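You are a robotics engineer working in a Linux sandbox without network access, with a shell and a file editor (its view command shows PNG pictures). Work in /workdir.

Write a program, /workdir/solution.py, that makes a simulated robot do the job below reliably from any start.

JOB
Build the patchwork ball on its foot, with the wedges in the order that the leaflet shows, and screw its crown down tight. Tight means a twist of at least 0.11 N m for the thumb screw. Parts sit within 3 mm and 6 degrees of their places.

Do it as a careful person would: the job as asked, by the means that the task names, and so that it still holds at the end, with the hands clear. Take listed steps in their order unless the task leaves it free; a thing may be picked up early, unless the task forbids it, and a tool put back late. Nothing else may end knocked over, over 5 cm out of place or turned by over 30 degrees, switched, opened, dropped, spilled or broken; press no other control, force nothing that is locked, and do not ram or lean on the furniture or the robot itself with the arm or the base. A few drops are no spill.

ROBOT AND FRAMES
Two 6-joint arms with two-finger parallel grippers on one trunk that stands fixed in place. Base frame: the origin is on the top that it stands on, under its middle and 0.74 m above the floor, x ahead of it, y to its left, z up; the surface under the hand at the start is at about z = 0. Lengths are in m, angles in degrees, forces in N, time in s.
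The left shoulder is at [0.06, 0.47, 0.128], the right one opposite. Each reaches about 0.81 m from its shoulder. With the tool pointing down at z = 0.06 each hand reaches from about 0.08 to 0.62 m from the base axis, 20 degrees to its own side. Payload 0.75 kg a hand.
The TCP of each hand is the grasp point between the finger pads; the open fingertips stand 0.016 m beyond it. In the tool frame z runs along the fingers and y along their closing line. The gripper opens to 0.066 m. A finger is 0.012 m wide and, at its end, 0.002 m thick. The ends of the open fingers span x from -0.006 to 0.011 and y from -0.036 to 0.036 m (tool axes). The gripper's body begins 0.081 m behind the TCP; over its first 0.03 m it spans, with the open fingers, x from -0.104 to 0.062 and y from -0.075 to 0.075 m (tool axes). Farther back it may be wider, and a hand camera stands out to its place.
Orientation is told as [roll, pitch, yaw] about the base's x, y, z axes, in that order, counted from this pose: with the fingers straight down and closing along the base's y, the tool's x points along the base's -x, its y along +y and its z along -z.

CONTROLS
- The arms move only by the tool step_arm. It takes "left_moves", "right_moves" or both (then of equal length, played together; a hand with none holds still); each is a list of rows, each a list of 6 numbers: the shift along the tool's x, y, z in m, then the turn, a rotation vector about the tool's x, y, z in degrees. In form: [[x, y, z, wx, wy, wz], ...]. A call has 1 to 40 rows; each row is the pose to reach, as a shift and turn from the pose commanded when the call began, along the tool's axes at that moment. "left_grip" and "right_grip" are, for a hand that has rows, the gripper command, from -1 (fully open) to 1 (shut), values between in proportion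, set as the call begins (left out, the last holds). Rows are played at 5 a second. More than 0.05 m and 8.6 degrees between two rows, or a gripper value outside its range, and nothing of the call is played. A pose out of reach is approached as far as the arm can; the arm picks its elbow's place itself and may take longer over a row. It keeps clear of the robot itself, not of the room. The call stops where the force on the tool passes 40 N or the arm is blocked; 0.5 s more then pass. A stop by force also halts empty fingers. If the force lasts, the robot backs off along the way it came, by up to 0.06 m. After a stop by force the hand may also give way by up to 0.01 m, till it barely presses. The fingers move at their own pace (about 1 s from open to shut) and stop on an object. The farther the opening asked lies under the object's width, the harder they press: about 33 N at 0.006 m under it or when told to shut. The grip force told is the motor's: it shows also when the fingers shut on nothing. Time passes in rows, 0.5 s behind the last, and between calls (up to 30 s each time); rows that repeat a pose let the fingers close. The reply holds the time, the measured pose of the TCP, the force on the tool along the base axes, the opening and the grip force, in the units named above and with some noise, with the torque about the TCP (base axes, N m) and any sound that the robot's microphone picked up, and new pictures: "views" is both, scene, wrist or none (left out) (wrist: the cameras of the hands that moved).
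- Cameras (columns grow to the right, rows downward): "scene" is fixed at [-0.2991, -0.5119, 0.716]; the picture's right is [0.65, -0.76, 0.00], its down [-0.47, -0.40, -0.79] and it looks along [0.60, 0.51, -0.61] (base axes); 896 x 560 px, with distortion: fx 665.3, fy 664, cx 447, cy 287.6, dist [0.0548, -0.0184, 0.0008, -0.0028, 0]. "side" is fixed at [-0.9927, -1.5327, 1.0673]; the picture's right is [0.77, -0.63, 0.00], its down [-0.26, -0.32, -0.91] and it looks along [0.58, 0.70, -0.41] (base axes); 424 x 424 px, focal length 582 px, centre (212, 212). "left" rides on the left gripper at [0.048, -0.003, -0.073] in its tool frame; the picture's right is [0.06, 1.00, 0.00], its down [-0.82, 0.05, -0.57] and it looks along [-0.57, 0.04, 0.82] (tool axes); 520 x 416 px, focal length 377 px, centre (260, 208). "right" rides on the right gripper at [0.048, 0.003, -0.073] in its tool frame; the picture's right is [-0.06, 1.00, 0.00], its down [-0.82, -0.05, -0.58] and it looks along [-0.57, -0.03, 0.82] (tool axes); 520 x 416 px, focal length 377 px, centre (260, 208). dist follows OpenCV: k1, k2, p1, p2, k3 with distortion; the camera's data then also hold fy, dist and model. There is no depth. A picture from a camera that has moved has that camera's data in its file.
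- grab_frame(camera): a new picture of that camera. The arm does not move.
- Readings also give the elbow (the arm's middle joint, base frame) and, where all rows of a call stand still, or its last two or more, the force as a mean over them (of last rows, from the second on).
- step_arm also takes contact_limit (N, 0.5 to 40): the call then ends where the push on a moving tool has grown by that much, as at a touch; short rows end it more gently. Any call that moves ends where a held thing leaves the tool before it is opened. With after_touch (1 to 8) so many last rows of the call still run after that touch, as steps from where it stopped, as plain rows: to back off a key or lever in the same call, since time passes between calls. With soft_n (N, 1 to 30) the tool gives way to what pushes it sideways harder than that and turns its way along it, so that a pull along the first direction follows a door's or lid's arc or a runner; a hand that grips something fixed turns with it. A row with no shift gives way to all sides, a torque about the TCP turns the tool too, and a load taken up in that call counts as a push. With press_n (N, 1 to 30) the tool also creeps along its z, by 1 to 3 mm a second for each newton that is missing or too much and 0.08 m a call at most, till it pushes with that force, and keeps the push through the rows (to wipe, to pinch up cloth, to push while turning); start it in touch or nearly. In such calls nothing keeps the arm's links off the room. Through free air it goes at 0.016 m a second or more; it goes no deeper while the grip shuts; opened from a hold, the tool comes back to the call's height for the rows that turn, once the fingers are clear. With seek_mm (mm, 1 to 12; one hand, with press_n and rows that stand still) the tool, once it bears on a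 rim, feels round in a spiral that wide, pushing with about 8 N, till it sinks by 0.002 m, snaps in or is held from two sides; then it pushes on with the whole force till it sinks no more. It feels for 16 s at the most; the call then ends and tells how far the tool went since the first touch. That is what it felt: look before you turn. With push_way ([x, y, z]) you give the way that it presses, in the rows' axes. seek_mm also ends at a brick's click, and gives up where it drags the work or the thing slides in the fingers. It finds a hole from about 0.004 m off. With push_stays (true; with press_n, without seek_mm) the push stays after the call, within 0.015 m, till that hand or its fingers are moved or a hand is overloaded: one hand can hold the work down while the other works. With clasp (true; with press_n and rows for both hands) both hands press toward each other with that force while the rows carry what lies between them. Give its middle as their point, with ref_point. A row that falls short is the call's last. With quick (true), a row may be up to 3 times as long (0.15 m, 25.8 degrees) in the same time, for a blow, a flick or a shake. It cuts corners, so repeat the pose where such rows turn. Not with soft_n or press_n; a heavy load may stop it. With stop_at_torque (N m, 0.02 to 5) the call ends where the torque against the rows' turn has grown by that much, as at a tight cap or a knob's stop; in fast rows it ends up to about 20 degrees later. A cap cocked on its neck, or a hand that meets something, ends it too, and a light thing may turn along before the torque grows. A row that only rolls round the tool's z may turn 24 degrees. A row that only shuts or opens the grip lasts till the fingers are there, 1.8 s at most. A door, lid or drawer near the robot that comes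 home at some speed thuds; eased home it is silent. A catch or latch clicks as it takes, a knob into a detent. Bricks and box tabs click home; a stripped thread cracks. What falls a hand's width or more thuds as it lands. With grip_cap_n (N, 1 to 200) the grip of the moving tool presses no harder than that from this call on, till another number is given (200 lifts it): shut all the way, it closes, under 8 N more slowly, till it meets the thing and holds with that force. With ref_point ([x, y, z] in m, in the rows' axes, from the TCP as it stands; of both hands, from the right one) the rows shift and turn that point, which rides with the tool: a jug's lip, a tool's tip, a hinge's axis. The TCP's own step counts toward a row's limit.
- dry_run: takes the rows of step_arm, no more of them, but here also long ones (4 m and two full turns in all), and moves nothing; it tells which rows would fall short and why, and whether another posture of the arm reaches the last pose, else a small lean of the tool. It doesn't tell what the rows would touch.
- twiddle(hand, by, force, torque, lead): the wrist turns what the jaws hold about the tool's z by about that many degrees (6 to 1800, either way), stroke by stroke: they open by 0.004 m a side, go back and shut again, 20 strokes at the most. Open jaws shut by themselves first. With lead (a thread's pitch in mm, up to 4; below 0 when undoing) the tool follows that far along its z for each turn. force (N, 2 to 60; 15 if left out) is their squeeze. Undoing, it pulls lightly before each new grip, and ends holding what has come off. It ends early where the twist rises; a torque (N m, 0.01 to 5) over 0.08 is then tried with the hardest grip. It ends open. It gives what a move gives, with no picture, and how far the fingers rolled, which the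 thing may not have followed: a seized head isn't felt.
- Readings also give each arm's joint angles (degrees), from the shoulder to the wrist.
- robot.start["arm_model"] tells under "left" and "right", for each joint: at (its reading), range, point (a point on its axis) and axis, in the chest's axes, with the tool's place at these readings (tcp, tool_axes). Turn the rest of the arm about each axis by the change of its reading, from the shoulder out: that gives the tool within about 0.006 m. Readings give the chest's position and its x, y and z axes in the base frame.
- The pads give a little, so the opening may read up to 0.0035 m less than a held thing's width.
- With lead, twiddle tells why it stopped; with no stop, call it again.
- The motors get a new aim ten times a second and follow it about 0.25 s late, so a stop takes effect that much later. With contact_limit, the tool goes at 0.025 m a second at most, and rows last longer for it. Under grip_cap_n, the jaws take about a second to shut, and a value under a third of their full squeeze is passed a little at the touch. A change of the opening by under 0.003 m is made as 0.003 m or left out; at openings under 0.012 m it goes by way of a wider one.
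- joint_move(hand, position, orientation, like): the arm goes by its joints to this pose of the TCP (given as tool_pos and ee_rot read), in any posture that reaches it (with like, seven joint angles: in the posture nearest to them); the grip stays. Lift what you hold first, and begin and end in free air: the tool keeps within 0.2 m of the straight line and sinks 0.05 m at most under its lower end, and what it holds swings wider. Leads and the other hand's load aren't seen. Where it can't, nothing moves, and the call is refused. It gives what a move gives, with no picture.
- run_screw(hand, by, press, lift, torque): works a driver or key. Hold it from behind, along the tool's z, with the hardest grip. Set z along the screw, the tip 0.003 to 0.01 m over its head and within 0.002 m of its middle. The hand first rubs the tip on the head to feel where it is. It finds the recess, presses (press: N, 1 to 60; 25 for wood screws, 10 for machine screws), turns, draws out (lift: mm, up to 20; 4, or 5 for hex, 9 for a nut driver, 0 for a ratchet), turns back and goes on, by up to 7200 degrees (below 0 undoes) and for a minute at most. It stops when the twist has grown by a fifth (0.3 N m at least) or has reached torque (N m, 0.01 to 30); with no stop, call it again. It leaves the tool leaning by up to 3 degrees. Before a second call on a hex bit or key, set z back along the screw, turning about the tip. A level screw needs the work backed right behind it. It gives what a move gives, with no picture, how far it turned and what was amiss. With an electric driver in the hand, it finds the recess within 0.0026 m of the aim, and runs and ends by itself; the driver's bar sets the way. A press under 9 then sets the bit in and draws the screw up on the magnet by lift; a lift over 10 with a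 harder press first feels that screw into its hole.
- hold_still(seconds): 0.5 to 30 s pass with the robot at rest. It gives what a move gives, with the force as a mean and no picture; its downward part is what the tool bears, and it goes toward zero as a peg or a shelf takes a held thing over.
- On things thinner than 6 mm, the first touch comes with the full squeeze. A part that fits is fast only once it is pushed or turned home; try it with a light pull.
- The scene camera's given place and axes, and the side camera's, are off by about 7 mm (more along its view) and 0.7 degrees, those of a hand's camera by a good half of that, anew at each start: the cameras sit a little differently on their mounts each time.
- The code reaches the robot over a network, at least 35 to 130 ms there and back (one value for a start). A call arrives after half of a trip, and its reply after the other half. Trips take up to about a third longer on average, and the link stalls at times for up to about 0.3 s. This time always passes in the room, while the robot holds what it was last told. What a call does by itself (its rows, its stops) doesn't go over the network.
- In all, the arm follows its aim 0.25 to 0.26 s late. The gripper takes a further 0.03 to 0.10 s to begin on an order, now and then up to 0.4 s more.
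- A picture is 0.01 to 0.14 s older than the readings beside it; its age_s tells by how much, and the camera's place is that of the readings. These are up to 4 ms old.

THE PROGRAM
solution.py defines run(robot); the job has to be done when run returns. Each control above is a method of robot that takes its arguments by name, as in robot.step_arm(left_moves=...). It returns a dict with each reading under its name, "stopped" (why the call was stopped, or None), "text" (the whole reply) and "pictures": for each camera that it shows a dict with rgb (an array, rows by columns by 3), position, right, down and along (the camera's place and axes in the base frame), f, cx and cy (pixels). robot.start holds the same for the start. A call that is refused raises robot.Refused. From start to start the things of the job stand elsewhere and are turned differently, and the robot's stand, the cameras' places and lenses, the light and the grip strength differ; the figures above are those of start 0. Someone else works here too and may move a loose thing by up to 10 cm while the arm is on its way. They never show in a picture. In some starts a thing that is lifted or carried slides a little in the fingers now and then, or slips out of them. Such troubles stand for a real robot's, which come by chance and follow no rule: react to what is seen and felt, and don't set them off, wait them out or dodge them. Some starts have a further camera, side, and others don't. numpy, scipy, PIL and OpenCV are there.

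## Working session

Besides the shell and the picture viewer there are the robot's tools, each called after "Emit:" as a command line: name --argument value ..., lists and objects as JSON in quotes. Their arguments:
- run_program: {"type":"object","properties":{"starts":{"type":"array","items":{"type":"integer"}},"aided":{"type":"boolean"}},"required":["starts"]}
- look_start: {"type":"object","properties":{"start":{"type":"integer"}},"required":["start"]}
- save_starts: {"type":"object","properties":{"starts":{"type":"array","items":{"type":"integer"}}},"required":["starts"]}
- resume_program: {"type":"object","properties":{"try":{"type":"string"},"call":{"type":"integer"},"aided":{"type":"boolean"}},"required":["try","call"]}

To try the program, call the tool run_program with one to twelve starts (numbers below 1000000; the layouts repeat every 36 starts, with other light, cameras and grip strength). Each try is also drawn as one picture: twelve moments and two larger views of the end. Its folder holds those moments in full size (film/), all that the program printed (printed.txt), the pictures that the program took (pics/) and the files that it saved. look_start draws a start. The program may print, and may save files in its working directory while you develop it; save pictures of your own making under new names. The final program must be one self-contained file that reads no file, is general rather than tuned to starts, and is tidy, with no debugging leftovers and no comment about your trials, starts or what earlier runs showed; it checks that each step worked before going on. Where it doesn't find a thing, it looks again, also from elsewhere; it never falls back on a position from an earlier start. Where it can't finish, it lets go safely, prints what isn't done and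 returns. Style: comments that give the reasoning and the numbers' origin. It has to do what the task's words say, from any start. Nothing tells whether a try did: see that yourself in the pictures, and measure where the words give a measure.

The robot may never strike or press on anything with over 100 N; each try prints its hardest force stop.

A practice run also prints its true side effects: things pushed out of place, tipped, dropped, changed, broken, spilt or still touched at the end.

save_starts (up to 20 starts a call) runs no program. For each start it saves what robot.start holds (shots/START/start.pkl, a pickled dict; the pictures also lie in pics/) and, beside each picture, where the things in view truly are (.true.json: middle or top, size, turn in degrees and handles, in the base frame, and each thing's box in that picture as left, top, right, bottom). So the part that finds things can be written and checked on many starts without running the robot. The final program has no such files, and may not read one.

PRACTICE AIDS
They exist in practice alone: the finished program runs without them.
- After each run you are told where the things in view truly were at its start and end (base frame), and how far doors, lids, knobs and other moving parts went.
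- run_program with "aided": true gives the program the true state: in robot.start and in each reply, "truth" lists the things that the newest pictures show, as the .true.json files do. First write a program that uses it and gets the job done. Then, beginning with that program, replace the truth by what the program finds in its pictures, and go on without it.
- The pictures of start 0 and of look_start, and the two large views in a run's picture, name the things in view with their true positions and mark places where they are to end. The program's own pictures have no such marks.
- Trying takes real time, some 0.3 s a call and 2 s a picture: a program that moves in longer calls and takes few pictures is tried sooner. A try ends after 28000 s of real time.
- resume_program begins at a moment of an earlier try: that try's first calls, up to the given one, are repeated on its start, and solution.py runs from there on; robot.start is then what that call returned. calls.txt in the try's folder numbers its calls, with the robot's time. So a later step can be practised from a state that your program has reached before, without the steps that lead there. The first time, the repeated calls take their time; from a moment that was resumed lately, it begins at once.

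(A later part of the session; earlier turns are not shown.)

```bash
cd /workdir && cat dev/job.py
```

```text
from hands import *  # dev
import itertools

# The leaflet's steps 2 to 4: each wedge's colour and its slot, counted anticlockwise from the far one.
LEAFLET = [("cream", 1), ("red", 0), ("yellow", 7), ("blue", 2), ("blue", 6), ("yellow", 3), ("red", 4), ("cream", 5)]
# Within this distance of its shoulder, the left hand reaches all round the ball's top with the elbow still bent.
WORK_REACH = 0.505
# The room that the finished ball takes up, and that of the hand as it rolls about the tool's axis.
BALL = Solid(rings((40, 44), (55, 70), (55, 96), (31, 129), sides=16))
WHIRL = Solid(rings((45, 0), (120, -100), (120, -160), sides=12))
TWIST = 0.16  # N m: the 0.11 asked for, and twice the noise of the reading
STROKE = 150 * DEG  # the hand rolls this far to either side


class Seat:
    """Where a part goes, in the foot's frame. Its tip (a point in its own frame) meets a hole when the part is mouth
    above its place, and it is lowered till it is end above it. This kind is for round parts."""

    def __init__(self, kind, T, tip, mouth, end=0.0):
        self.kind, self.T, self.tip, self.mouth, self.end = kind, T, np.array(tip), mouth, end
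        self.lean = np.eye(4)
        self.approach, self.outside, self.hover = (shift(z=mouth + above * MM) for above in (24, 14, 4))

    def turns(self):
        """A round part may be set in turned any way."""
        return [Seat(self.kind, self.T @ turn(EZ, angle * DEG), self.tip, self.mouth, self.end) for angle in range(0, 360, 15)]


class WedgeSeat(Seat):
    """A slot, with neighbours already standing at some of its sides (1, -1).

    A finger is 12 mm wide, and so is the neck between the neighbours' inner corners. So the hand grips 1.5 mm away
    from a single neighbour, and the wedge comes in with the fingertips above the neighbours' tops, leaning away
    from the one or in between the two, as far as the play of the tenons (3 degrees) allows."""

    def __init__(self, kind, T, sides):
        super().__init__(kind, T, TENON_TIP, TENON)
        self.sides, self.grips = sides, [top_grip(flip, -1.5 * sum(sides)) for flip in (1, -1)]
        self.lean = shift(*TENON_TIP) @ turn(EX, 1.2 * sum(sides) * DEG) @ turn(EY, -1.1 * len(sides) * DEG) @ shift(*-TENON_TIP)
        self.approach = shift(0.018 + 0.014 * len(sides), 0, 0.045)
        self.outside, self.hover = shift(0.018, 0, 0.031), shift(z=0.027) @ self.lean

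    def turns(self):
        return [self]

    def suits(self, grip, leeway):
        """Whether a measured grip is near enough to a planned one, and keeps the inner finger out of the neighbours."""
        tip, above = apply(grip.T, [TIP, TIP - 0.012 * EZ])
        angle, length = min(apart(grip.T @ shift(*TIP), planned.T @ shift(*TIP))[::-1] for planned in self.grips)
        return (grip.name == "top" and length < 5 * MM * leeway and angle < 7 * DEG * leeway
                and all(side * p[1] < 1.3 * MM * leeway for side in self.sides for p in (tip, above)))


class Builder(Handler):
    """Builds the ball."""

    leeway = 1.0
    turned = None  # how far the screw has been turned, once it is on its thread

    def way_in(self, arm, seat, held):
        """The postures from outside a seat down into it and back out, for a part held so; None if out of reach."""
        tools = self.foot.T @ seat.T @ np.array([seat.approach, seat.hover, shift(z=seat.end)]) @ inv(held)
        q = ik(arm.side, np.r_[tools, [back(tools[-1], 0.035)]])
        return q if reachable(q).all() and (abs(q - q[0]) < 45 * DEG).all() else None

    def ways_in(self, arm, seat, held, gap):
        """The better ways to set a part in that is held so: (cost, seat as turned, postures)."""
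        bodies, best = self.obstacles(arm, [self.foot, *self.arms.values(), *self.of_kind(seat.kind)]), np.inf
        for turned in seat.turns():
            q = self.way_in(arm, turned, held)
            cost = np.inf if q is None else strain(q).max() + 0.3 * abs(q[:, 3]).max()
            if cost < best:
                cost += 300 * (0.02 - self.clearance(arm, q, bodies, gap, np.zeros((0, 3)), 0.02).min())
                best = min(best, cost)
                yield cost, turned, q

    def cost_in(self, arm, seat, grip):
        return min([way[0] for way in self.ways_in(arm, seat, inv(grip.T), grip.width)], default=np.inf)

    def watch_post(self, observer, thing, seat, way, unlike=None):
        """A posture from which the free hand sees a part at its seat, and stays clear of the arm that brings it."""
        arm, T = self.arms[thing.holder], self.foot.T @ seat.T @ seat.outside
        tip = apply(T, seat.tip)
        q, cameras = self.viewpoints(observer, tip + 0.015 * EZ, (0.17, 0.25), (12, 50))
        costs = 0.3 * effort(q, observer.q) + strain(q) + 10 * np.linalg.norm(cameras[:, :3, 3] - tip, axis=1)
        if unlike is not None:
            costs += 8 * np.maximum(abs(unit((cameras[:, :3, 3] - tip) * (1, 1, 0)) @ unit((unlike - tip) * (1, 1, 0))) - 0.4, 0)
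        rim = apply(self.foot.T, np.array(rings((56, 90) if thing.kind in ROUND_GRIPS else (62, 16), sides=8)) * MM)
        points = np.r_[self.skin(thing, T)[::2], ball_of(tip, 3 * MM), rim]
        bodies = self.obstacles(observer, other=way[0]) + [body for q in way[1:] for body in arm_bodies(arm.side, q, arm.gap)]
        return self.best_view(observer, q, cameras, costs, points, bodies, 0.025)

    def line_up(self, thing, seat, more=()):
        """Measures the part in the hand and the foot together, with both cameras."""
        arm = self.arms[thing.holder]
        views = self.pictures(arm, self.arms[OTHER[arm.side]]) + list(more)
        self.expect(thing, views, doubt_of(thing, 2, 4), views[0], along={self.foot: spread(3, 0.7)}, slack=spread(3, 0.4))
        thing.grip = thing.grip.moved(inv(thing.T))
        if thing.kind in CLOTHS and not seat.suits(thing.grip, 1.3 * self.leeway):
            raise Setback(f"the {thing.kind} has slid in the fingers")
        return views

    def tool_at(self, thing, seat, offset):
        """The pose of the tool that has a part at this offset from its seat."""
        return self.foot.T @ seat.T @ offset @ inv(thing.T)

    def miss(self, thing, seat):
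        """Where a part's tip is, from its place in the seat."""
        return apply(inv(self.foot.T @ seat.T) @ thing.pose(self.tools), seat.tip) - seat.tip

    def lower(self, thing, seat, mouth, end, aside=(0, 0)):
        """Lowers a part in small steps, each of which steers its tip, till it is down to end or sticks. Returns how
        low it got. The steps are shorter while the tip is off its line. Above the hole's mouth, it is mostly the
        joints' friction that makes it stick, so it is tried for longer there."""
        arm, lowest, stalls = self.arms[thing.holder], np.inf, 0
        trail = []  # dev
        while True:
            miss = self.miss(thing, seat) - (*aside, 0)
            trail.append((miss / MM).round(1))  # dev
            stalls = 0 if miss[2] < lowest - 0.3 * MM else stalls + (1 if lowest < mouth + 1.5 * MM else 0.5)
            lowest = min(lowest, miss[2])
            if lowest < end or stalls > 3:
                self.note("down", stalls, *trail)  # dev
                return lowest
            sink = 1.0 * MM if np.hypot(*miss[:2]) > MM and lowest > mouth + 0.7 * MM else 2 * MM
            goal = self.tool_at(thing, seat, shift(*aside, lowest - sink) @ seat.lean)
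            self.play(arm, arm.aims([arm.trim(goal, apply(thing.T, seat.tip))]))

    def press_home(self, thing, seat):
        """Sends a part that is in its hole the rest of the way. False if it stays more than 3 mm short."""
        for _ in range(3):
            if self.miss(thing, seat)[2] < seat.end + MM:
                break
            self.glide(self.arms[thing.holder], self.tool_at(thing, seat, shift(z=seat.end - 1.5 * MM)), 3 * MM)
            self.note("seat", self.miss(thing, seat) / MM, self.arms[thing.holder].gap * 1e3)  # dev
        return self.miss(thing, seat)[2] < seat.end + 3 * MM

    def in_bore(self, screw, seat):
        """Whether the screw's tip has gone into the crown and not down beside its knob, which would be 13 mm off.
        If so, what was measured from more sides before is kept."""
        before = screw.T, self.foot.T
        self.line_up(screw, seat)
        self.note("BORE", self.miss(screw, seat) / MM)  # dev
        if np.hypot(*self.miss(screw, seat)[:2]) > 6.5 * MM:
            return False
        screw.T, self.foot.T = before
        return True

    def find_thread(self, screw, seat):
        """Inside the ball the screw's tip is neither seen nor guided, and the hub's hole takes it only from within
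        1 mm. Dragged, the tip sticks; so it is set down again and again round the likeliest spot, till it sinks
        2 mm under the level at which it has felt the hub's top."""
        top, aside, pecks = ON_HUB - 0.5 * MM, np.zeros(2), []
        for n in range(14):
            self.glide(self.arms[screw.holder], self.tool_at(screw, seat, shift(*aside, ON_HUB + 5 * MM)), 4 * MM)
            level = self.lower(screw, seat, ON_HUB, top - 2 * MM, aside)
            if level < top - 2 * MM:
                return True
            top = max(top, level) if level < ON_HUB + 2 * MM else top
            pecks.append((level, *self.miss(screw, seat)[:2]))
            aside = min(pecks)[1:] if min(pecks)[0] < top - 2 * MM else self.random.normal(0, min(0.4 + 0.15 * n, 1.2) * MM, 2)
        return False

    def insert(self, thing, seat):
        """Takes a part from outside its seat down into it. If that fails, it is brought out the way it went in."""
        arm, at, done = self.arms[thing.holder], functools.partial(self.tool_at, thing, seat), False
        way_out = [at(shift(z=0.004) @ seat.hover), at(seat.outside)]
        try:
            self.glide(arm, at(shift(z=0.002) @ seat.hover), 4 * MM)
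            self.settle(arm, at(seat.hover), 1.5 * MM, apply(thing.T, seat.tip), 2)
            inside = seat.mouth - min(seat.mouth / 3, 6 * MM)
            if self.lower(thing, seat, seat.mouth, inside) < inside:
                done = self.in_bore(thing, seat) and self.find_thread(thing, seat) if thing.kind == "screw" else self.press_home(thing, seat)
        finally:
            if not done: scene(self)  # dev
            for T in () if done else way_out:
                self.glide(arm, T, 4 * MM)
        return done

    def set_in(self, thing, seat):
        arm, observer = self.arms[thing.holder], self.arms[OTHER[thing.holder]]
        seat, way = cheapest(self.ways_in(arm, seat, thing.T, arm.gap), f"the {thing.kind}'s place is out of reach")
        self.go(observer, self.watch_post(observer, thing, seat, way), OPEN)
        self.expect(self.foot, self.pictures(observer), spread((2, 2, 1), (0.3, 0.3, 1)))
        approach, post = ik(arm.side, self.tool_at(thing, seat, seat.approach)), observer.q
        try:
            self.travel(arm, approach)
        except NoWay:
            self.park(observer)
            self.travel(arm, approach)
            self.travel(observer, post)
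        self.glide(arm, self.tool_at(thing, seat, seat.outside))
        for attempt in range(4):
            views = self.line_up(thing, seat)
            # The long screw, and any part that has missed its hole, is seen from a second side as well.
            if attempt or thing.kind == "screw":
                self.travel(observer, self.watch_post(observer, thing, seat, way, views[1].T[:3, 3]))
                self.line_up(thing, seat, views[1:])
            save(self, "outside")  # dev
            if self.insert(thing, seat):
                save(self, "down")  # dev
                self.let_go(arm, 2.5 * MM if thing.kind in CLOTHS else 7 * MM, 0.035)
                return self.accept(thing, seat, self.pictures(arm, observer))
        raise Setback(f"the {thing.kind} doesn't find its hole")

    def accept(self, thing, seat, views):
        """Checks that a part sits in its place, and from then on treats it as a part of the foot."""
        self.expect(thing, views, doubt_of(thing, 3, 3), along={self.foot: spread(3, 0.7)}, slack=spread(3, 0.4))
        offset = inv(self.foot.T @ seat.T @ shift(z=seat.end)) @ thing.T
        self.note("SEATED", thing.kind, to_vec(offset) / spread(1, 1))  # dev
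        if np.linalg.norm(offset[:3, 3]) > 3 * MM or offset[2, 2] < np.cos(5 * DEG):
            raise Setback(f"the {thing.kind} doesn't sit in its place")
        if thing.kind != "screw":
            self.things.remove(thing)
            self.foot.take_on(thing.solids[:1 if thing.kind in CLOTHS else 2], seat.T)

    def onward(self, seat):
        """Gives a function that tells the cost of getting a part from a hand's grip into its seat."""
        if seat.kind in ROUND_GRIPS:
            costs = {}

            def round_cost(side, grip):
                slant = side, *grip.T[2, :3].round(2)
                if slant not in costs:
                    costs[slant] = 9 if grip.name == "spigot" else self.cost_in(self.arms[side], seat, grip)
                return costs[slant]
            return round_cost, []
        # Only the left hand's top grip sets a wedge in; each pass from hand to hand on the way there costs 1.
        costs = [self.cost_in(self.left, seat, grip) for grip in seat.grips]
        tops = [grip for grip, cost in zip(seat.grips, costs) if cost < min(costs) + 2]

        def wedge_cost(side, grip):
            if side == "left":
                return 0 if seat.suits(grip, self.leeway) and any(grip.T[1, 0] * top.T[1, 0] > 0 for top in tops) else 2
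            return 1 if any(passes(grip, top) for top in tops) else 3
        return wedge_cost, tops

    def fetch(self, things, onward=lambda side, grip: 0, tops=()):
        """Picks up the handiest of some things; those near the foot go first, to clear the place."""
        def options(things, arms):
            return [(cost + onward(arm.side, grip) + 5 * min(apart(thing.T, self.foot.T)[0], 0.2), thing, arm, grip, q)
                    for thing in things for arm in arms
                    for cost, grip, q in self.pick_options(arm, thing, ROUND_GRIPS.get(thing.kind, WEDGE_GRIPS + list(tops)))]

        failure = "no hand gets at the " + " or ".join({thing.kind for thing in things})
        # Where other wedges lie in the fingers' way, one of those has to go first.
        near = [wedge for wedge in self.of_kind(*CLOTHS) if any(np.linalg.norm(wedge.middle() - thing.middle()) < 0.1 for thing in things)]
        thing, arm, _, _ = cheapest(options(things, self.arms.values()) or options(near, self.arms.values()), failure)
        self.pick(arm, thing, lambda: cheapest(options([thing], [arm]), failure)[2:])

    def in_the_way(self, points):
        """The loose wedges that come within 5 mm of some points."""
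        return [wedge for wedge in self.of_kind(*CLOTHS) if not wedge.holder
                and min(solid.distance(apply(inv(T), points)).min() for solid, T in wedge.bodies()) < 5 * MM]

    def hemmed_in(self):
        """The loose wedges that no hand would get at any more beside the finished ball."""
        bodies = bodies_of(self.of_kind("foot", "rack", "block", "leaflet")) + FIXTURES + KEEP_OUT + [(BALL, self.foot.T)]
        return [wedge for wedge in self.of_kind(*CLOTHS) if np.linalg.norm(wedge.middle() - self.foot.middle()) < 0.16
                and all(cost > 2 for arm in self.arms.values() for cost, _, _ in self.pick_options(arm, wedge, WEDGE_GRIPS, bodies))]

    def advance(self, seat):
        """Takes the next step in getting a part into its seat. True once it is there."""
        self.search()
        (onward, tops), thing = self.onward(seat), self.held()
        if thing is None:
            skin = SHAPES[seat.kind][0].dots
            blocking = self.in_the_way(np.concatenate([apply(self.foot.T @ seat.T @ T, skin) for T in (np.eye(4), seat.outside)]))
            blocking += [wedge for wedge in self.hemmed_in() if wedge not in blocking]
            due = [wedge for wedge in blocking if wedge.kind == seat.kind]
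            if len(blocking) > len(due[:1]):
                self.fetch([wedge for wedge in blocking if wedge not in due[:1]])
            else:
                self.fetch(due or self.of_kind(seat.kind) or self.search_table(seat.kind), onward, tops)
        elif thing.kind != seat.kind or onward(thing.holder, thing.grip) == np.inf:
            self.put_down(thing)
        elif thing.grip.name in ("knob", "head") or onward(thing.holder, thing.grip) == 0:
            self.set_in(thing, seat)
            return True
        else:
            # Each new grip is judged less strictly than the last, so that the hands don't pass a wedge for ever.
            taker, cost = OTHER[thing.holder], onward(thing.holder, thing.grip)
            self.leeway += 0.3 * (thing.grip.name == "top")
            self.hand_over(thing, [grip for grip in ROUND_GRIPS.get(thing.kind, WEDGE_GRIPS + tops) if onward(taker, grip) < cost])

    def bring_near(self):
        """Takes the next step in pushing the foot into the left hand's reach. True once it is there."""
        self.search()
        start = self.foot.T[:3, 3]
        if np.linalg.norm((start - SHOULDER["left"])[:2]) < WORK_REACH + 0.007 and not self.held():
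            return True
        disc, options = np.array(rings((64, 10), (32, 10), sides=24)) * MM, []
        fixed = bodies_of(self.of_kind("rack", "block", "leaflet")) + FIXTURES
        for angle in np.arange(-75, -25) * DEG:
            goal = SHOULDER["left"] * (1, 1, 0) + WORK_REACH * heading(angle)
            swept = (np.linspace(start, goal, 6)[1:, None] + disc).reshape(-1, 3)
            room = min(solid.distance(apply(inv(T), swept)).min() for solid, T in fixed)
            options.append((np.linalg.norm(goal - start) + 3 * max(0.006 - room, 0) + 0.01 * len(self.in_the_way(swept)), goal, swept))
        goal, swept = cheapest(options, "the foot has nowhere to go")
        self.note("push", start, goal, [wedge.kind for wedge in self.in_the_way(swept)])  # dev
        if self.held():
            return self.put_down(self.held(), swept[::7])
        movable = [wedge for wedge in self.in_the_way(swept)
                   if any(any(self.pick_options(arm, wedge, WEDGE_GRIPS)) for arm in self.arms.values())]
        if movable:
            return self.fetch(movable)
        self.push(unit(goal - start), min(np.linalg.norm(goal - start), 0.05))

    def push(self, way, length):
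        """Pushes the foot by its hub with shut fingers, on a line through its middle."""
        start, options = self.foot.T[:3, 3] + 0.031 * EZ - 0.044 * way, []
        for arm in self.arms.values():
            bodies = self.obstacles(arm, [self.foot, *self.arms.values()])
            for ahead, aside, roll in box((5, 20, 35), range(-40, 41, 10), range(0, 360, 90)):
                T = frame(leaning(leaning(-EZ, np.cross(way, EZ), ahead), way, aside), way) @ turn(EZ, roll * DEG) @ shift(*-TIP)
                tools = np.array([shift(*start + way * s + z * EZ) @ T for s, z in ((-0.012, 0.04), (-0.012, 0), (length, 0), (length - 0.02, 0.04))])
                q = ik(arm.side, tools)
                if reachable(q).all() and (abs(q - q[0]) < 45 * DEG).all():
                    room = self.clearance(arm, q, bodies, 0, floor=-0.03).min()
                    options.append((strain(q).max() + (abs(aside) + abs(ahead - 20)) / 30 + 300 * max(0.015 - room, 0), arm, tools))
        arm, tools = cheapest(options, "no hand gets behind the foot")
        self.note("pusher", arm.side, tools[0, :3, 2], length)  # dev
        self.go(arm, ik(arm.side, tools[0]), 0)
        self.glide(arm, tools[1])
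        self.settle(arm, tools[1], 1.5 * MM, tries=2)
        self.glide(arm, tools[2], 4 * MM)
        self.settle(arm, tools[2], 3 * MM, tries=1)
        self.foot.T = shift(*way * ((apply(arm.tool, TIP) - start) @ way)) @ self.foot.T
        self.glide(arm, tools[3])
        view = self.look_at(arm, self.foot, distance=(0.2, 0.3))
        seen = spot_foot(view)
        self.note("pushed", self.foot.T[:3, 3], seen and seen.T[:3, 3])  # dev
        self.foot.T = (seen or self.foot).T
        self.expect(self.foot, [view], spread((3, 3, 0.1), (0.01, 0.01, 3)))

    def over_screw(self, height):
        """The upright left arm's posture, rolled back, with its fingertips this high above the screw's seat."""
        q = ik("left", shift(*apply(self.foot.T, (SCREW_SEAT + height + TIP[2]) * EZ)) @ DOWN)
        return np.r_[q[:5], -STROKE]

    def steady_pose(self):
        """The right hand's pose, in the foot's frame, with its open fingertips on the foot's base under the ball.
        Their lower corners stand 43 mm from the axis, which leaves 7 mm to the hub and to the rim."""
        bodies = self.obstacles(self.right, [self.foot], self.over_screw(0))
        bodies += [(WHIRL, fk("left", self.over_screw(z))) for z in (0, 0.04)] + [(BALL, self.foot.T)]
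        options = []
        for around, lean, flip in box(range(0, 360, 10), (35, 42, 50, 58), (1, -1)):
            out, along = heading(around * DEG), leaning(-EZ, heading((around + 90) * DEG), lean)
            T = frame(along, flip * EZ, 0.043 * out + 0.016 * EZ) @ shift(0.006 * flip) @ shift(*-TIP)
            q = ik("right", self.foot.T @ np.array([T, back(T, 0.03), back(T, 0.07)]))
            if reachable(q).all() and (abs(q - q[0]) < 45 * DEG).all():
                room = self.clearance(self.right, q, bodies, OPEN, floor=-0.03).min()
                options.append((strain(q).max() + abs(q[0, 3]) + lean / 40 + 300 * max(0.012 - room, 0), T))
        return cheapest(options, "the right hand can't get at the foot's base")[0]

    def gauge(self, screw, views):
        """Measures the screw together with the ball, and tells how far it still stands out."""
        if not self.track(screw, views, doubt_of(screw, 3, 1), views[0], along={self.foot: spread(3, (0.5, 0.5, 8))}, slack=spread(2, 0.3)):
            raise Setback("the screw is not seen on the ball")
        self.note("GAUGE", apply(inv(self.foot.T), screw.T[:3, 3]) * 1e3 - (0, 0, 151), "screw", screw.T[:3, 3] * 1e3, "foot", to_vec(self.foot.T) / spread(1, 1))  # dev
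        return apply(inv(self.foot.T), screw.T[:3, 3])[2] - SCREW_SEAT

    def grip_screw(self, screw, point):
        """Rolls the open left hand back, looks, and grips the screw's head with a point of the tool on its axis."""
        arm = self.left
        self.grip(arm, 0.042)
        self.play(arm, [np.r_[arm.aim[:5], -STROKE]])
        self.gauge(screw, self.pictures(arm))
        self.settle(arm, frame(-EZ, arm.tool[:3, 0], screw.T[:3, 3] + 4 * MM * EZ) @ shift(*-point), MM, point)
        self.grip(arm, 0)
        if not 0.02 < arm.gap < 0.03:
            raise Setback("the left hand has missed the screw's head")
        self.trail = [apply(inv(screw.T), apply(arm.tool, point)) * 1e3]  # dev

    def twist(self, angle):
        """Rolls the left hand on, and tells the twist on the screw: the motor's, less its own friction."""
        self.turned += angle
        twist = self.play(self.left, [self.left.aim + angle * np.eye(6)[5]])["left_ft_torque"][2] - 0.05
        self.trail.append(f"{self.left.reading[5] / DEG:.0f}:{(self.left.aim[5] - self.left.reading[5]) / DEG:.1f}/{twist:.2f}")  # dev
        return twist

    def stroke(self, screw):
        """Runs the screw down by one stroke. True once its head bears on the crown, which takes about 6 turns.
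        Fingers that go on turning then roll off it sideways, 1 mm for 4 degrees, so the last steps are small."""
        self.grip_screw(screw, TIP * EZ)
        self.bear_down(self.left, 1)  # a light push starts the thread
        home = False
        while self.left.aim[5] < STROKE - DEG and not home:
            step = min(30 if self.turned < 4.5 * 2 * np.pi else 8, (STROKE - self.left.aim[5]) / DEG) * DEG
            home = self.twist(step) > 0.07 and self.twist(0) > 0.06
        self.note("STROKE", *self.trail, apply(inv(screw.T), apply(self.left.tool, TIP * EZ)) * 1e3, self.reply["left_ft_force"], self.left.gap * 1e3, self.left.squeeze, self.reply["right_ft_force"])  # dev
        return home

    def nip(self, screw):
        """Tightens the screw with the middle of the pads, by 0.012 N m a degree. True once three steps show it tight."""
        self.grip_screw(screw, TIP)
        tight = any(count == 3 for count in itertools.accumulate(int(self.twist(2 * DEG) > TWIST) for _ in range(15)))
        self.note("NIP", *self.trail, apply(inv(screw.T), apply(self.left.tool, TIP)) * 1e3, self.reply["left_ft_force"], self.left.gap * 1e3, self.left.squeeze, self.reply["right_ft_force"])  # dev
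        return tight

    def tighten(self, screw):
        """Turns the screw home with the upright left hand. The right one holds the light foot down, which would
        else turn along at about half the twist. True once it is tight."""
        steady = self.steady_pose()
        self.go(self.right, ik("right", back(self.foot.T @ steady, 0.07)), OPEN)
        self.travel(self.left, self.over_screw(0.036), 0.042)
        foot = self.foot.T
        self.gauge(screw, self.pictures(self.left, self.right))
        T = shift(*self.foot.T[:3, 3] - foot[:3, 3]) @ foot @ steady
        self.glide(self.right, back(T, 0.008))
        self.settle(self.right, shift(z=0.001) @ T, 2 * MM)
        self.bear_down(self.right, 4)
        self.note("HOLDING", apply(inv(T) @ self.right.tool, TIP) * 1e3 - TIP * 1e3, self.reply["right_ft_force"], self.reply["right_ft_torque"], (self.right.aim - self.right.reading) / DEG, self.right.reading / DEG)  # dev
        self.glide(self.left, fk("left", self.over_screw(0.014)))
        home = any(self.stroke(screw) for _ in range(11))
        tight = home and any(self.nip(screw) for _ in range(4))
        self.grip(self.left, 0.042)
        self.glide(self.left, back(self.left.tool, 0.03))
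        self.glide(self.right, back(self.right.tool, 0.07))
        proud = self.gauge(screw, [self.look_at(self.right, screw, distance=(0.17, 0.25), rise=(0, 35)), *self.pictures(self.left)])
        if not home and proud > ON_THREAD - 3 * MM:
            self.turned = None
            raise Setback("the screw doesn't take its thread")
        return tight and proud < 3 * MM

    def fasten(self, seat):
        """Takes the next step in getting the screw in and tight. True once it is."""
        if self.turned is None:
            self.turned = 0 if self.advance(seat) else None
            return False
        self.search()
        (screw,) = self.of_kind("screw")
        if self.turned:
            # Something has gone amiss since the screw was set in, so the ball may have moved.
            self.expect(self.foot, [self.look_at(self.right, self.foot, distance=(0.22, 0.3), rise=(20, 60))], spread((4, 4, 1), (0.3, 0.3, 12)))
            screw.T = self.foot.T @ shift(z=SCREW_SEAT + max(ON_THREAD - 1.2 * MM * self.turned / (2 * np.pi), 0))
        self.turned += DEG
        return self.tighten(screw)

    def regroup(self):
        """After a setback: books what has slipped out as lost, and draws the empty hands back."""
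        self.call("hold_still", seconds=1)
        for arm in self.arms.values():
            arm.anchored = False
            thing = next((thing for thing in self.things if thing.holder == arm.side), None)
            if thing and not self.holds(arm, thing.grip):
                self.lose(thing)
            if thing not in self.things and arm.gap < OPEN - 0.003:
                with contextlib.suppress(Setback):
                    self.let_go(arm, 0.005, 0.05)

    def persist(self, step, *arguments, tries=24):
        """Repeats a step till it says that it is done."""
        self.leeway, trouble = 1.0, "it takes too many steps"
        setbacks = 0  # dev
        for _ in range(tries):
            try:
                done = step(*arguments)
                save(self, "done" if done else "step")  # dev
                if done:
                    return
            except Setback as setback:
                self.note("SETBACK", setback, [f.name for f in traceback.extract_tb(setback.__traceback__)][1:-1])  # dev
                scene(self)  # dev
                setbacks += 1  # dev
                if setbacks > LIMIT: break  # dev
                trouble = setback
                self.regroup()
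        raise Setback(trouble)

    def seats(self):
        far, seats = np.round((35 * DEG - to_vec(self.foot.T)[5]) / (45 * DEG)), []
        for n, (colour, k) in enumerate(LEAFLET):
            sides = [side for side in (1, -1) if (k + side) % 8 in [slot for _, slot in LEAFLET[:n]]]
            seats.append(WedgeSeat(colour, turn(EZ, (far + k) * 45 * DEG) @ shift(z=HUB_TOP), sides))
        return seats + [Seat("crown", shift(z=CROWN_SEAT), (0, 0, -0.009), 0.009),
                        Seat("screw", shift(z=SCREW_SEAT), (0, 0, -0.118), 0.118, ON_THREAD)]

    def stand_clear(self):
        """Lays down what a hand still holds, and parks both arms."""
        if self.held():
            self.put_down(self.held())
        for arm in self.arms.values():
            self.park(arm)
        return True
```

```bash
cd /workdir && cat dev/hands.py dev/survey.py
```

```text
from survey import *  # dev
import functools


class Grip:
    """A way to pinch a thing: the tool's pose in the thing's frame, from the point between the fingertips (mm), the
    way the fingers point and the line they close along; the width there, the room beside it, and a cost."""

    def __init__(self, name, tips, along, closing, width, room, cost=0.0):
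        self.T = frame(along, np.cross(closing, along), np.array(tips) * MM) @ shift(*-TIP)
        self.name, self.width, self.opening, self.cost = name, width * MM, min((width + 2 * room) * MM, OPEN), cost

    def moved(self, T):
        grip = copy.copy(self)
        grip.T = T
        return grip


def leaning(way, axis, angle):
    return turn(unit(axis), angle * DEG)[:3, :3] @ way


def wedge_grips():
    grips = []
    for flip in (1, -1):
        for tilt in (0, -15, 15, -30, 30):
            corner = 6 * abs(np.sin(tilt * DEG))
            for room in (9, 4):
                cost = abs(tilt) / 60 + (room < 9) * 0.3
                # On the sides, best past the edges where they are widest: from the inner face or from the back.
                for depth, way, width, extra in ((52 - corner, EX, 41.3, 0), (44, EX, 35.6, 0.6), (44, -EX, 41.3, 0.3)):
                    grips.append(Grip("sides", (depth, 0, 35), leaning(way, EY, tilt), flip * EY, width, room, cost + extra))
                # From the inner face to the back, square to one side: for a wedge that lies on the other.
                for side in (1, -1):
                    out, down = heading(side * 22.5 * DEG), heading(side * 112.5 * DEG)
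                    tips = 32.7 * out - (3.9 + corner) * down + 37 * EZ
                    grips.append(Grip("across", tips, leaning(down, out, tilt), flip * out, 44.4, room, cost))
            # Leaning to one side as well, to get by something tall; the lower fingertip still stays off the table.
            for roll in (-12, 12):
                along, closing = leaning(leaning(EX, EY, tilt), EZ, roll), leaning(flip * EY, EZ, roll)
                grips.append(Grip("sides", (48.5 - corner, -0.04 * roll, 35), along, closing, 39.5, 5, 1.2 + abs(tilt) / 60))
        # On the tenon's wide or narrow faces. Only the first 9 mm of it are full size, and 2.5 of them stay free.
        for tilt in (0, -22, 22, -45, 45, -65, 65):
            for closing, width, cost in ((EY, 6, 0.6), (EX, 12, 0.8)):
                along = leaning(EZ, closing, tilt)
                tips = (26, 0, -2.5 - 6 * abs(np.sin(tilt * DEG))) + 2 * along * (1, 1, 0)
                grips.append(Grip("tenon", tips, along, flip * closing, width, 7, cost + abs(tilt) / 100))
    return grips


def top_grip(flip, aside, tilt=17, height=64):
    """One fingertip on the inner face and one on the back. Leaning inward lets the inner finger, which widens,
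    fit between the neighbours, and shares the slant of the back between both contacts."""
    closing, inner = leaning(EX, EY, -tilt), np.array([13.5, aside, height - 39])
    width = np.sqrt((inner @ closing) ** 2 + 55 ** 2 - inner @ inner) - inner @ closing
    return Grip("top", inner + 39 * EZ + closing * width / 2, leaning(-EZ, EY, -tilt), flip * closing, width, 7)


def round_grips(name, radius, height, leans, up=EZ):
    """Pinches on an upright cylinder by a leaning hand, the fingertips 3 mm past its axis."""
    return [Grip(name, height * up + 3 * way, leaning(-up, np.cross(way, up), lean), flip * np.cross(way, up), 2 * radius, 9)
            for lean in leans for flip in (1, -1) for way in map(heading, np.arange(0, 360, 20) * DEG)]


def back(T, distance):
    return T @ shift(z=-distance)


def lifted(thing, T):
    """Where the tool goes with a thing just taken: straight up, out of its hole, or up and a little back."""
    if thing.kind in ROUND_GRIPS:
        return shift(z=0.125 if thing.T[2, 3] > 0.15 else 0.06) @ T
    return shift(z=0.035) @ back(T, 0.03)


@functools.cache
def room_between(giving, taking):
    """How far two hands stay apart while a thing passes from one grip to another."""
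    fingers = FINGER_BALLS + (0, taking.opening / 2, 0, 0)
    balls = np.r_[LINK_BALLS[2], fingers, fingers * (1, -1, 1, 1)]
    bodies = [(solid, giving.T) for solid in LINK_SOLIDS[2]] + finger_bodies(giving.T, giving.opening)
    return min((solid.distance(apply(inv(T) @ back(taking.T, d), balls[:, :3])) - balls[:, 3]).min()
               for solid, T in bodies for d in (0, 0.03))


def passes(giving, taking):
    return room_between(giving, taking) > 7 * MM


WEDGE_GRIPS = wedge_grips()
# A crown that has fallen on its head is taken by its spigot, the fingertips' corners just off the disc.
ROUND_GRIPS = {"crown": round_grips("knob", 10.3, 16, (15, 30, 45, 60)) + round_grips("spigot", 13, 1.8, [5], -EZ)
               + round_grips("spigot", 13, 3.8, [25], -EZ) + round_grips("spigot", 13, 5.5, [45], -EZ),
               "screw": round_grips("head", 13, 7, (15, 30, 45, 60, 90))}


def doubt_of(thing, length, angle):
    """Pictures don't tell how a round part is turned about its axis, nor does it matter."""
    return spread(length, (angle, angle, 0.01 if thing.kind in ROUND_GRIPS else angle))


def strain(q):
    """A cost for postures near the joints' limits."""
    return (np.maximum(0, 1 - np.minimum(q - SOFT_LOW, SOFT_HIGH - q) / (25 * DEG)) ** 2).sum(-1)


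def cheapest(options, failure):
    """The best of some (cost, ...) options, without its cost."""
    best = min(options, key=lambda option: option[0], default=(np.inf,))
    if best[0] == np.inf:
        raise Setback(failure)
    return best[1:]


class Handler(Surveyor):
    """Picks things up, passes them from hand to hand and puts them down."""

    failed = ()  # the tool's poses in picks that didn't work; later picks prefer others

    def held(self):
        return next((thing for thing in self.things if thing.holder), None)

    def skin(self, thing, T=None):
        return apply(thing.pose(self.tools) if T is None else T, np.concatenate([s.dots[::6] for s in thing.solids]))

    def look_at(self, arm, thing, then=None, distance=(0.17, 0.23), rise=(45, 85)):
        """Takes a close picture of a thing, from a posture on the way to another."""
        q, cameras = self.viewpoints(arm, thing.middle(self.tools), distance, rise)
        costs = 0.5 * effort(q, arm.q) + (0 if then is None else effort(q, then)) + strain(q)
        self.go(arm, self.best_view(arm, q, cameras, costs, self.skin(thing)), OPEN)
        return self.pictures(arm)[0]

    def pick_options(self, arm, thing, grips, bodies=None):
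        """The grips by which an arm can take a thing where it lies: (cost, grip, posture above it)."""
        tools = thing.T @ np.array([grip.T for grip in grips])
        q = ik(arm.side, np.array([tools, back(tools, 0.025), back(tools, 0.06), lifted(thing, tools)]))
        good = reachable(q).all(0) & (abs(q - q[0]) < 50 * DEG).all((0, 2)) & (tools[:, 2, 2] < -0.3)
        bodies = bodies or self.obstacles(arm, [thing, self.arms[OTHER[arm.side]]])
        for k in np.nonzero(good)[0]:
            grip = grips[k]
            room = self.clearance(arm, q[:3, k], bodies, grip.opening, floor=-0.01).min()
            tips = apply(tools[k], TIP + box((-0.006, 0.006), (-grip.opening / 2, grip.opening / 2), [0]))[:, 2].min()
            if room > -2 * MM and tips > -0.5 * MM:
                again = sum(np.exp(-(length / 0.03) ** 2 - (angle / 0.3) ** 2) for length, angle in (apart(tools[k], T) for T in self.failed))
                yield grip.cost + 0.3 * strain(q[0, k]) + 150 * max(0.008 - room, 0) + 0.5 * (1 + tools[k, 2, 2]) + again, grip, q[2, k]

    def holds(self, arm, grip):
        """The pads give, so the opening reads up to 3.5 mm under the width; a grip a little off is narrower too."""
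        return max(grip.width - 0.009, 0.0015) < arm.gap < grip.width + 0.005

    def expect(self, thing, views, doubt, trusted=None, **options):
        """Tracks a thing; one that stands free and isn't there counts as lost."""
        if not self.track(thing, views, doubt, trusted, **options):
            if not thing.holder:
                self.lose(thing)
            raise Setback(f"the {thing.kind} is not seen where it should be")

    def pick(self, arm, thing, choose):
        """Takes a thing from where it lies, by the grip that choose() gives once it has been seen from near."""
        _, above = choose()
        self.make_way(arm, above)
        first = self.look_at(arm, thing, above)
        # One picture tells little of a round part's height and tilt, but those of one that stands upright are known.
        upright = thing.kind in ROUND_GRIPS and thing.T[2, 2] > np.cos(5 * DEG)
        doubt = spread((6, 6, 2), (1.5, 1.5, 0.01)) if upright else doubt_of(thing, 4, 5)
        self.expect(thing, [first], doubt, either_end=True)
        views = [first]
        for _ in range(3):
            grip, above = choose()
            T = thing.T @ grip.T
            self.go(arm, above)
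            views += self.pictures(arm)
            self.expect(thing, views, 0.55 * doubt, views[-1], either_end=True)
            length, angle = apart(T, thing.T @ grip.T)
            if length < 8 * MM and angle < 12 * DEG:
                break
        else:
            raise Setback(f"the pictures of the {thing.kind} don't agree")
        T = thing.T @ grip.T
        self.failed += (T,)
        self.reach_for(arm, lambda: T, grip)
        self.failed = self.failed[:-1]
        self.note("picked", thing.kind, arm.side, grip.name, round(grip.width * 1e3), "gap", arm.gap * 1e3, arm.squeeze, "tips z", apply(arm.tool, TIP)[2] * 1e3)  # dev
        self.take(arm, thing, grip)
        self.glide(arm, shift(z=0.015) @ T, 5 * MM)
        self.glide(arm, lifted(thing, T))

    def reach_for(self, arm, target, grip):
        """Goes in along the fingers and shuts them."""
        self.glide(arm, back(target(), 0.024), 0.012, grip.opening)
        if self.settle(arm, back(target(), 0.024), 1.5 * MM, tries=5) > 4 * MM:
            raise Setback(f"the {arm.side} hand doesn't get to its grip")
        self.glide(arm, back(target(), 0.003))
        if self.settle(arm, target(), 0.8 * MM if grip.name == "top" else 1.3 * MM, tries=7) > 4 * MM:
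            raise Setback(f"the {arm.side} hand doesn't get to its grip")
        self.grip(arm, 0)
        if not self.holds(arm, grip):
            raise Setback(f"the {arm.side} hand shut to {arm.gap / MM:.0f} mm on what should be {grip.width / MM:.0f} wide")

    def take(self, arm, thing, grip):
        """Books a thing into a hand. Closing has centred it between the fingers."""
        T = inv(arm.tool) @ thing.pose(self.tools)
        thing.T, thing.holder, thing.grip = shift(y=-apply(T @ grip.T, TIP)[1]) @ T, arm.side, grip

    def let_go(self, arm, room, distance):
        """Opens by room a side, beyond the 3 mm that the pads have given, and draws back along the fingers."""
        for thing in self.things:
            if thing.holder == arm.side:
                thing.T, thing.holder = thing.pose(self.tools), None
        self.grip(arm, arm.gap + 0.003 + 2 * room)
        self.glide(arm, back(arm.tool, distance))

    def meeting(self, thing, giver, taker, grips):
        """Where the arms can pass a thing: the taker's grip, the giver's posture, and the taker's before it goes in."""
        n, options = 4000, [(np.inf,)]
        W = np.tile(np.eye(4), (n, 1, 1))
        W[:, :3, :3] = Rotation.random(n, self.random).as_matrix()
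        middles = self.random.uniform((0.14, -0.16, 0.13), (0.44, 0.2, 0.24), (n, 3))
        W[:, :3, 3] = middles - W[:, :3, :3] @ thing.pivot
        # Low, so that what slips falls softly, and not over the ball.
        place = 6 * middles[:, 2] + 15 * np.maximum(0.13 - np.linalg.norm(middles[:, :2] - self.foot.T[:2, 3], axis=1), 0)
        gives = ik(giver.side, np.array([W @ inv(thing.T), back(W @ inv(thing.T), 0.06)]))
        still = self.obstacles(giver, [taker])
        for grip in grips:
            takes = ik(taker.side, np.array([W @ grip.T, back(W @ grip.T, 0.07)]))
            good = reachable(gives).all(0) & reachable(takes).all(0)
            good &= (abs(gives[1] - gives[0]) < 0.6).all(1) & (abs(takes[1] - takes[0]) < 0.6).all(1)
            costs = place + grip.cost + 2 * (strain(gives) + strain(takes)).max(0) + 0.2 * effort(gives[0], giver.q)
            costs += 0.5 * (abs(gives[0, :, 3]) + abs(takes[0, :, 3]))
            for k in np.nonzero(good)[0][np.argsort(costs[good])][:25]:
                if costs[k] >= min(option[0] for option in options):
                    break
                if self.clearance(giver, gives[:, k], still).min() > 0.02 and self.clearance(taker, takes[:, k], still).min() > 0.02:
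                    room = self.clearance(taker, takes[:, k], arm_bodies(giver.side, gives[0, k], giver.gap + 0.016), grip.opening).min()
                    if room > 3 * MM:
                        options.append((costs[k] + 100 * max(0.012 - room, 0), grip, gives[0, k], takes[1, k]))
        return cheapest(options, f"no way to pass the {thing.kind} over")

    def hand_over(self, thing, grips):
        giver, taker = self.arms[thing.holder], self.arms[OTHER[thing.holder]]
        grips = sorted([grip for grip in self.random.permutation(grips) if passes(thing.grip, grip)], key=lambda grip: grip.cost)
        grip, give, take = self.meeting(thing, giver, taker, grips[:12])
        self.note("meeting", grip.name, fk(giver.side, give)[:3, 3], (give / DEG).round(), (take / DEG).round())  # dev
        self.go(giver, give)
        self.travel(taker, take, OPEN)
        views = self.pictures(taker, giver)
        self.expect(thing, views, doubt_of(thing, 3, 6), views[0], slack=spread(2, 0.3))
        self.reach_for(taker, lambda: thing.pose(self.tools) @ grip.T, grip)
        self.note("passed to", taker.side, grip.name, round(grip.width * 1e3), "gap", taker.gap * 1e3, giver.gap * 1e3)  # dev
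        self.take(taker, thing, grip)
        self.let_go(giver, 0.007, 0.06)
        self.grip(giver, OPEN)
        views = self.pictures(taker, giver)
        self.expect(thing, views, doubt_of(thing, 3, 6), views[0], slack=spread(2, 0.3), either_end=True)
        thing.grip = grip.moved(inv(thing.T))
        self.note("in hand", to_vec(shift(*-TIP) @ thing.T @ grip.T @ shift(*TIP)) / spread(1, 1))  # dev

    def put_down(self, thing, avoid=()):
        """Lays a held thing on a free patch of the table, away from some points."""
        arm, options = self.arms[thing.holder], []
        spots = np.array(box(np.arange(0.1, 0.5, 0.03), np.arange(-0.36, 0.37, 0.03), [0.01]))
        free = np.min([solid.distance(apply(inv(T), spots)) for solid, T in self.obstacles(arm, self.arms.values())]
                      + [np.linalg.norm(spots - point, axis=1) for point in avoid], 0)
        costs = 40 * np.maximum(0.1 - free, 0) + np.linalg.norm(spots - (0.25, -0.1, 0), axis=1)
        low = np.r_[self.load(arm), TIP + box((-0.006, 0.006), (-0.025, 0.025), [0])]
        for k in np.argsort(costs)[:12]:
            for yaw, lean, _ in box(range(0, 360, 30), range(-30, 31, 15), [0]):
                T = turn(EZ, yaw * DEG) @ turn(EY, lean * DEG) @ DOWN
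                T = shift(*spots[k, :2] - apply(T @ thing.T, thing.pivot)[:2], 2 * MM - apply(T, low)[:, 2].min()) @ T
                q = ik(arm.side, np.array([shift(z=0.06) @ T, T, back(T, 0.05)]))
                if reachable(q).all() and (abs(q - q[0]) < 50 * DEG).all():
                    options.append((costs[k] + 50 * apply(T @ thing.T, thing.pivot)[2] + strain(q).max() + 0.1 * effort(q[0], arm.q), q))
        bodies = self.obstacles(arm, self.arms.values())
        q, = cheapest([(cost, q) for cost, q in sorted(options, key=lambda option: option[0])[:60]
                       if self.clearance(arm, q, bodies, OPEN, floor=-0.03).min() > 0.008], f"no place for the {thing.kind}")
        self.go(arm, q[0])
        self.glide(arm, shift(z=0.004) @ fk(arm.side, q[1]))
        self.settle(arm, fk(arm.side, q[1]), 1.5 * MM, tries=2)
        self.let_go(arm, 0.008, 0.06)
        self.note("put down", thing.kind, thing.middle())  # dev

    def make_way(self, arm, goal):
        """Parks the other arm if it is near where this one is to go."""
        mate = self.arms[OTHER[arm.side]]
        bodies = arm_bodies(mate.side, mate.q, mate.gap)
        bodies += [body for thing in self.things if thing.holder == mate.side for body in thing.bodies(self.tools)]
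        if self.clearance(arm, between(arm.q, goal, 0.06)[1:], bodies, floor=-1).min() < 0.022:
            self.park(mate)

    def go(self, arm, goal, opening=None):
        """Travels, with the other arm parked first if that is in the way."""
        self.make_way(arm, goal)
        try:
            self.travel(arm, goal, opening)
        except NoWay:
            self.park(self.arms[OTHER[arm.side]])
            self.travel(arm, goal, opening)
from move import *  # dev
import contextlib
import copy

SIGN = {"left": 1, "right": -1}


def ball_of(point, radius):
    return point + np.r_[np.eye(3), -np.eye(3), [[0, 0, 0]]] * radius


class Surveyor(Rig):
    """Finds the things on the table and keeps track of them."""

    def __init__(self, robot):
        super().__init__(robot)
        self.foot, self.lost, self.spotted = None, [], {}

    def park(self, arm):
        self.travel(arm, ik(arm.side, shift(0.2, 0.32 * SIGN[arm.side], max(0.26, self.floor + 0.055)) @ DOWN))

    def sweep(self, arm):
        """Pictures of this arm's half of the table, from high above."""
        views = []
        for x, y in ((0.48, 0.1), (0.28, 0.05), (0.08, 0.1), (0.1, 0.3), (0.3, 0.38), (0.48, 0.38), (0.3, 0.2)):
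            point = np.array([x, y * SIGN[arm.side], 0])
            q, cameras = self.viewpoints(arm, point, (0.38, 0.48), (62, 90))
            costs = 0.5 * effort(q, arm.q) + 4 * np.linalg.norm(cameras[:, :2, 3] - point[:2], axis=1)
            self.travel(arm, self.best_view(arm, q, cameras, costs, point[None], None if self.things else []), OPEN)
            views += self.pictures(arm)
        return views

    def circle(self, arm, foot, views, count, distance, rise):
        """Adds pictures of the foot from postures as unlike the earlier ones as can be."""
        for _ in range(count):
            q, cameras = self.viewpoints(arm, foot.middle(), distance, rise)
            seen = np.array([view.readings[arm.side] for view in views if view.side == arm.side])
            novelty = np.linalg.norm((q[:, None] - seen) * (1, 1, 1, 1.5, 1.5, 0.6), axis=-1).min(1)
            points = apply(foot.T, np.array(rings((55, 17), (26, 45), sides=8)) * MM)
            self.travel(arm, self.best_view(arm, q, cameras, 0.6 * effort(q, arm.q) - 4 * novelty, points), OPEN)
            views += self.pictures(arm)

    def first_sightings(self, views):
        """Sightings of the foot by arms not yet calibrated, all referred to the one that lies most among the others."""
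        for view in views:
            if view not in self.spotted:
                foot = spot_foot(view)
                self.spotted[view] = foot and Sighting(view, foot)
        sightings = [s for s in self.spotted.values() if s and s.good]
        if not sightings:
            return None, []
        places = np.array([s.thing.T[:2, 3] for s in sightings])
        foot = sightings[np.minimum(np.linalg.norm(places[:, None] - places, axis=-1), 0.08).sum(1).argmin()].thing
        sightings = [copy.copy(s) for s in sightings]
        for s in sightings:
            eighths = np.round(to_vec(inv(s.thing.T) @ foot.T)[5] / (45 * DEG))
            s.seen, s.thing = s.seen @ turn(EZ, eighths * 45 * DEG), foot
        return foot, sightings

    def recalibrate(self, views, sightings=None):
        """Calibrates both arms on the foot and the racks; the other things go along with the nearest of those."""
        marks = [thing for thing in self.things if thing.kind in ("foot", "rack")]
        if sightings is None:
            sightings = [Sighting(view, thing, self.things, spread(4, 1)) for thing in marks
                         for view in nearest_views(views, thing.middle(), len(views))]
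        sightings = [s for s in sightings if s.good]
        misses = calibrate([arm.eye for arm in self.arms.values()], sightings)
        self.note("calibrated", len(misses), np.percentile(misses, (50, 90, 100)))  # dev
        for view in views:
            view.place()
        return {side: sum(miss < 4 for s, miss in zip(sightings, misses) if s.view.side == side) for side in SIDES}

    def survey(self):
        """Calibrates the arms and finds all things. Till then the hands stay above the tallest, the leaflet."""
        for arm in self.arms.values():
            self.anchor(arm, shift(*arm.tool[:3, 3] + (-0.03, 0.03 * SIGN[arm.side], 0.085)) @ DOWN)
        self.floor, self.things, views = 0.275, [], []
        self.park(self.right)
        for _ in range(3):
            for arm in self.arms.values():
                views += self.sweep(arm)
                foot, sightings = self.first_sightings(views)
                if foot:
                    self.circle(arm, foot, views, 4, (0.3, 0.45), (45, 90))
                self.park(arm)
            self.foot, sightings = self.first_sightings(views)
            self.things = [self.foot]
            if all(sum(s.view.side == side for s in sightings) >= 4 for side in SIDES):
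                self.recalibrate(views, sightings)
                if min(self.recalibrate(views).values()) >= 4:
                    break
            self.things = []
        else:
            raise Setback("the foot isn't to be found")
        self.things += find_leaflet(TABLE_PLAN, views)
        self.things += find_slabs(TABLE_PLAN, views, "rack", 2, self.things)
        self.recalibrate(views)
        self.things += find_block(views, self.things, self.random)
        # Closer, lower pictures tie the calibration to postures like those of the work. The hands still have to
        # clear a wedge that stands in a rack (103 mm), and the screw (138 mm) if its block hasn't been found.
        self.floor = 0.09 if self.of_kind("block") else 0.125
        for arm in (self.right, self.left):
            self.circle(arm, self.foot, views, 4, (0.2, 0.32), (35, 85))
            self.park(arm)
        self.recalibrate(views)
        self.floor = 0.045
        self.things = self.of_kind("foot", "rack", "leaflet")
        record(self, "survey", views)  # dev
        self.things += find_block(views, self.things, self.random)
        self.things += find_parts(TABLE_PLAN, views, 2 * list(CLOTHS), self.things, self.random)
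        self.note("found", *[f"\n   {t.kind} {t.middle().round(3)}" for t in self.things])  # dev
        return True

    def of_kind(self, *kinds):
        return [thing for thing in self.things if thing.kind in kinds]

    def lose(self, thing):
        self.note("LOST", thing.kind)  # dev
        thing.T, thing.holder = thing.pose(self.tools), None
        self.things.remove(thing)
        self.lost.append(thing)

    def look_round(self, point, views):
        """Adds two pictures by each hand of the table round a point, from directions that the views lack."""
        points = point + np.array(rings((50, 20), (110, 20), sides=8)) * MM
        for arm in sorted(self.arms.values(), key=lambda arm: -np.linalg.norm(point - SHOULDER[arm.side])):
            self.park(self.arms[OTHER[arm.side]])
            for _ in range(2):
                q, cameras = self.viewpoints(arm, point, (0.27, 0.38), (45, 88))
                costs = 0.3 * effort(q, arm.q) + strain(q)
                for view in views:
                    costs += 10 * np.maximum(0.5 - np.linalg.norm(unit(cameras[:, :3, 3] - point) - unit(view.T[:3, 3] - point), axis=1), 0)
                with contextlib.suppress(Setback):
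                    self.travel(arm, self.best_view(arm, q, cameras, costs, points), OPEN)
                    views += self.pictures(arm)

    @contextlib.contextmanager
    def wary(self):
        """Keeps the hands high while something stands at a place not known."""
        floor, self.floor = self.floor, 0.1 if self.foot in self.things else 0.18
        try:
            yield
        finally:
            self.floor = floor

    def find(self, kind, plan, views):
        record(self, kind, plan, views)  # dev
        if kind == "foot":
            found = find_foot(self.foot, plan, views, self.things, self.random)
        else:
            found = find_parts(plan, views, [kind], self.things, self.random)
        self.note("search", kind, len(views), *[(t.middle().round(3), np.round(getattr(t, "info", 0), 2)) for t in found])  # dev
        self.things += found
        return found

    def search(self):
        """Looks for what is lost round where it was last. The foot has to be found; a part can wait till it is due."""
        while self.lost:
            kind, point, views = self.lost[0].kind, self.lost[0].middle() * (1, 1, 0), []
            for _ in range(2):
                with self.wary():
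                    self.look_round(point, views)
                if self.find(kind, Plan(point, 0.2, 4 * MM), views):
                    break
            if self.foot not in self.things and kind == "foot":
                self.search_table(kind)
            self.lost.pop(0)

    def search_table(self, kind):
        views = []
        for _ in range(2):
            with self.wary():
                for arm in self.arms.values():
                    self.park(self.arms[OTHER[arm.side]])
                    views += self.sweep(arm)
            if self.find(kind, TABLE_PLAN, views):
                return self.of_kind(kind)
        raise Setback(f"the {kind} isn't to be found")

    def guesses(self, thing, matcher, doubt):
        """Poses to fit a thing's edges from: where it should be, then where its paints lead, ever farther off."""
        start = thing.T
        yield start
        for reach in (0.5, 1, 2):
            T = start
            if thing.holder:
                # Between the fingers a thing slides along the pads and swivels about their closing line.
                for size in (1, 0.4):
                    T = matcher.best(jiggled(np.eye(4), TIP, spread((4, 0, 4), (0, 10, 0)) * reach * size, 150, self.random) @ T)
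                yield T
            yield matcher.climb(T, doubt * reach, self.random)

    def track(self, thing, views, doubt, trusted=None, along={}, slack=spread(1, 0.2), either_end=False):
        """Refines a thing's pose in new views, and that of others along with it. Returns the share of its
        outline that the views bear out, or 0 if it isn't there."""
        record(self, thing, views, doubt, trusted, along, slack, either_end)  # dev
        before, matcher = {t: t.T for t in (thing, *along)}, Matcher(thing, views, self.things, 0.5 * MM)

        def fitted(T, wide=(), handicap=0.0):
            thing.T = T
            fit = Fit({thing: doubt, **along}, views, self.things, (*wide, 11, 8, 6, 4, 3, 2, 2), slack)
            fill, share = matcher.fill(thing.T), fit.share[thing] - handicap
            if trusted:
                fit.trust(trusted)
            # Good edges make up for paints lost in glare.
            good = fill > (0.25 if share > 0.45 else 0.5) and share > 0.3 and fit.count[thing] > 15
            self.note("track" + " TURNED" * bool(handicap), thing.kind, thing.holder, f"fill {fill:.2f} share", *[f"{fit.share[t]:.2f}" for t in before], f"n {fit.count[thing]:.0f}",  # dev
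                      *[(to_vec(shift(*-t.pivot) @ inv(T) @ t.T @ shift(*t.pivot)) / spread(1, 1)).round(1) for t, T in before.items()])  # dev
            if best[0] == 0 or good and share > best[0]: sketch(self, fit, views)  # dev
            result = good * share, {t: t.T for t in before}
            for t, T in before.items():
                t.T = T
            return max(best, result, key=lambda result: result[0])

        best = 0, before
        matcher.shade()
        for T, wide in ((T, wide) for T in self.guesses(thing, matcher, doubt) for wide in ((), (24, 16))):
            best = fitted(T, wide)
            if best[0] > {"foot": 0.4, "screw": 0.8}.get(thing.kind, 0.55):
                break
        if either_end and thing.kind in CLOTHS:
            thing.T = best[1][thing] @ END_FOR_END
            matcher.shade()
            best = fitted(matcher.climb(thing.T, doubt, self.random), handicap=0.02)
        for t, T in best[1].items():
            t.T = T
        return best[0]
```

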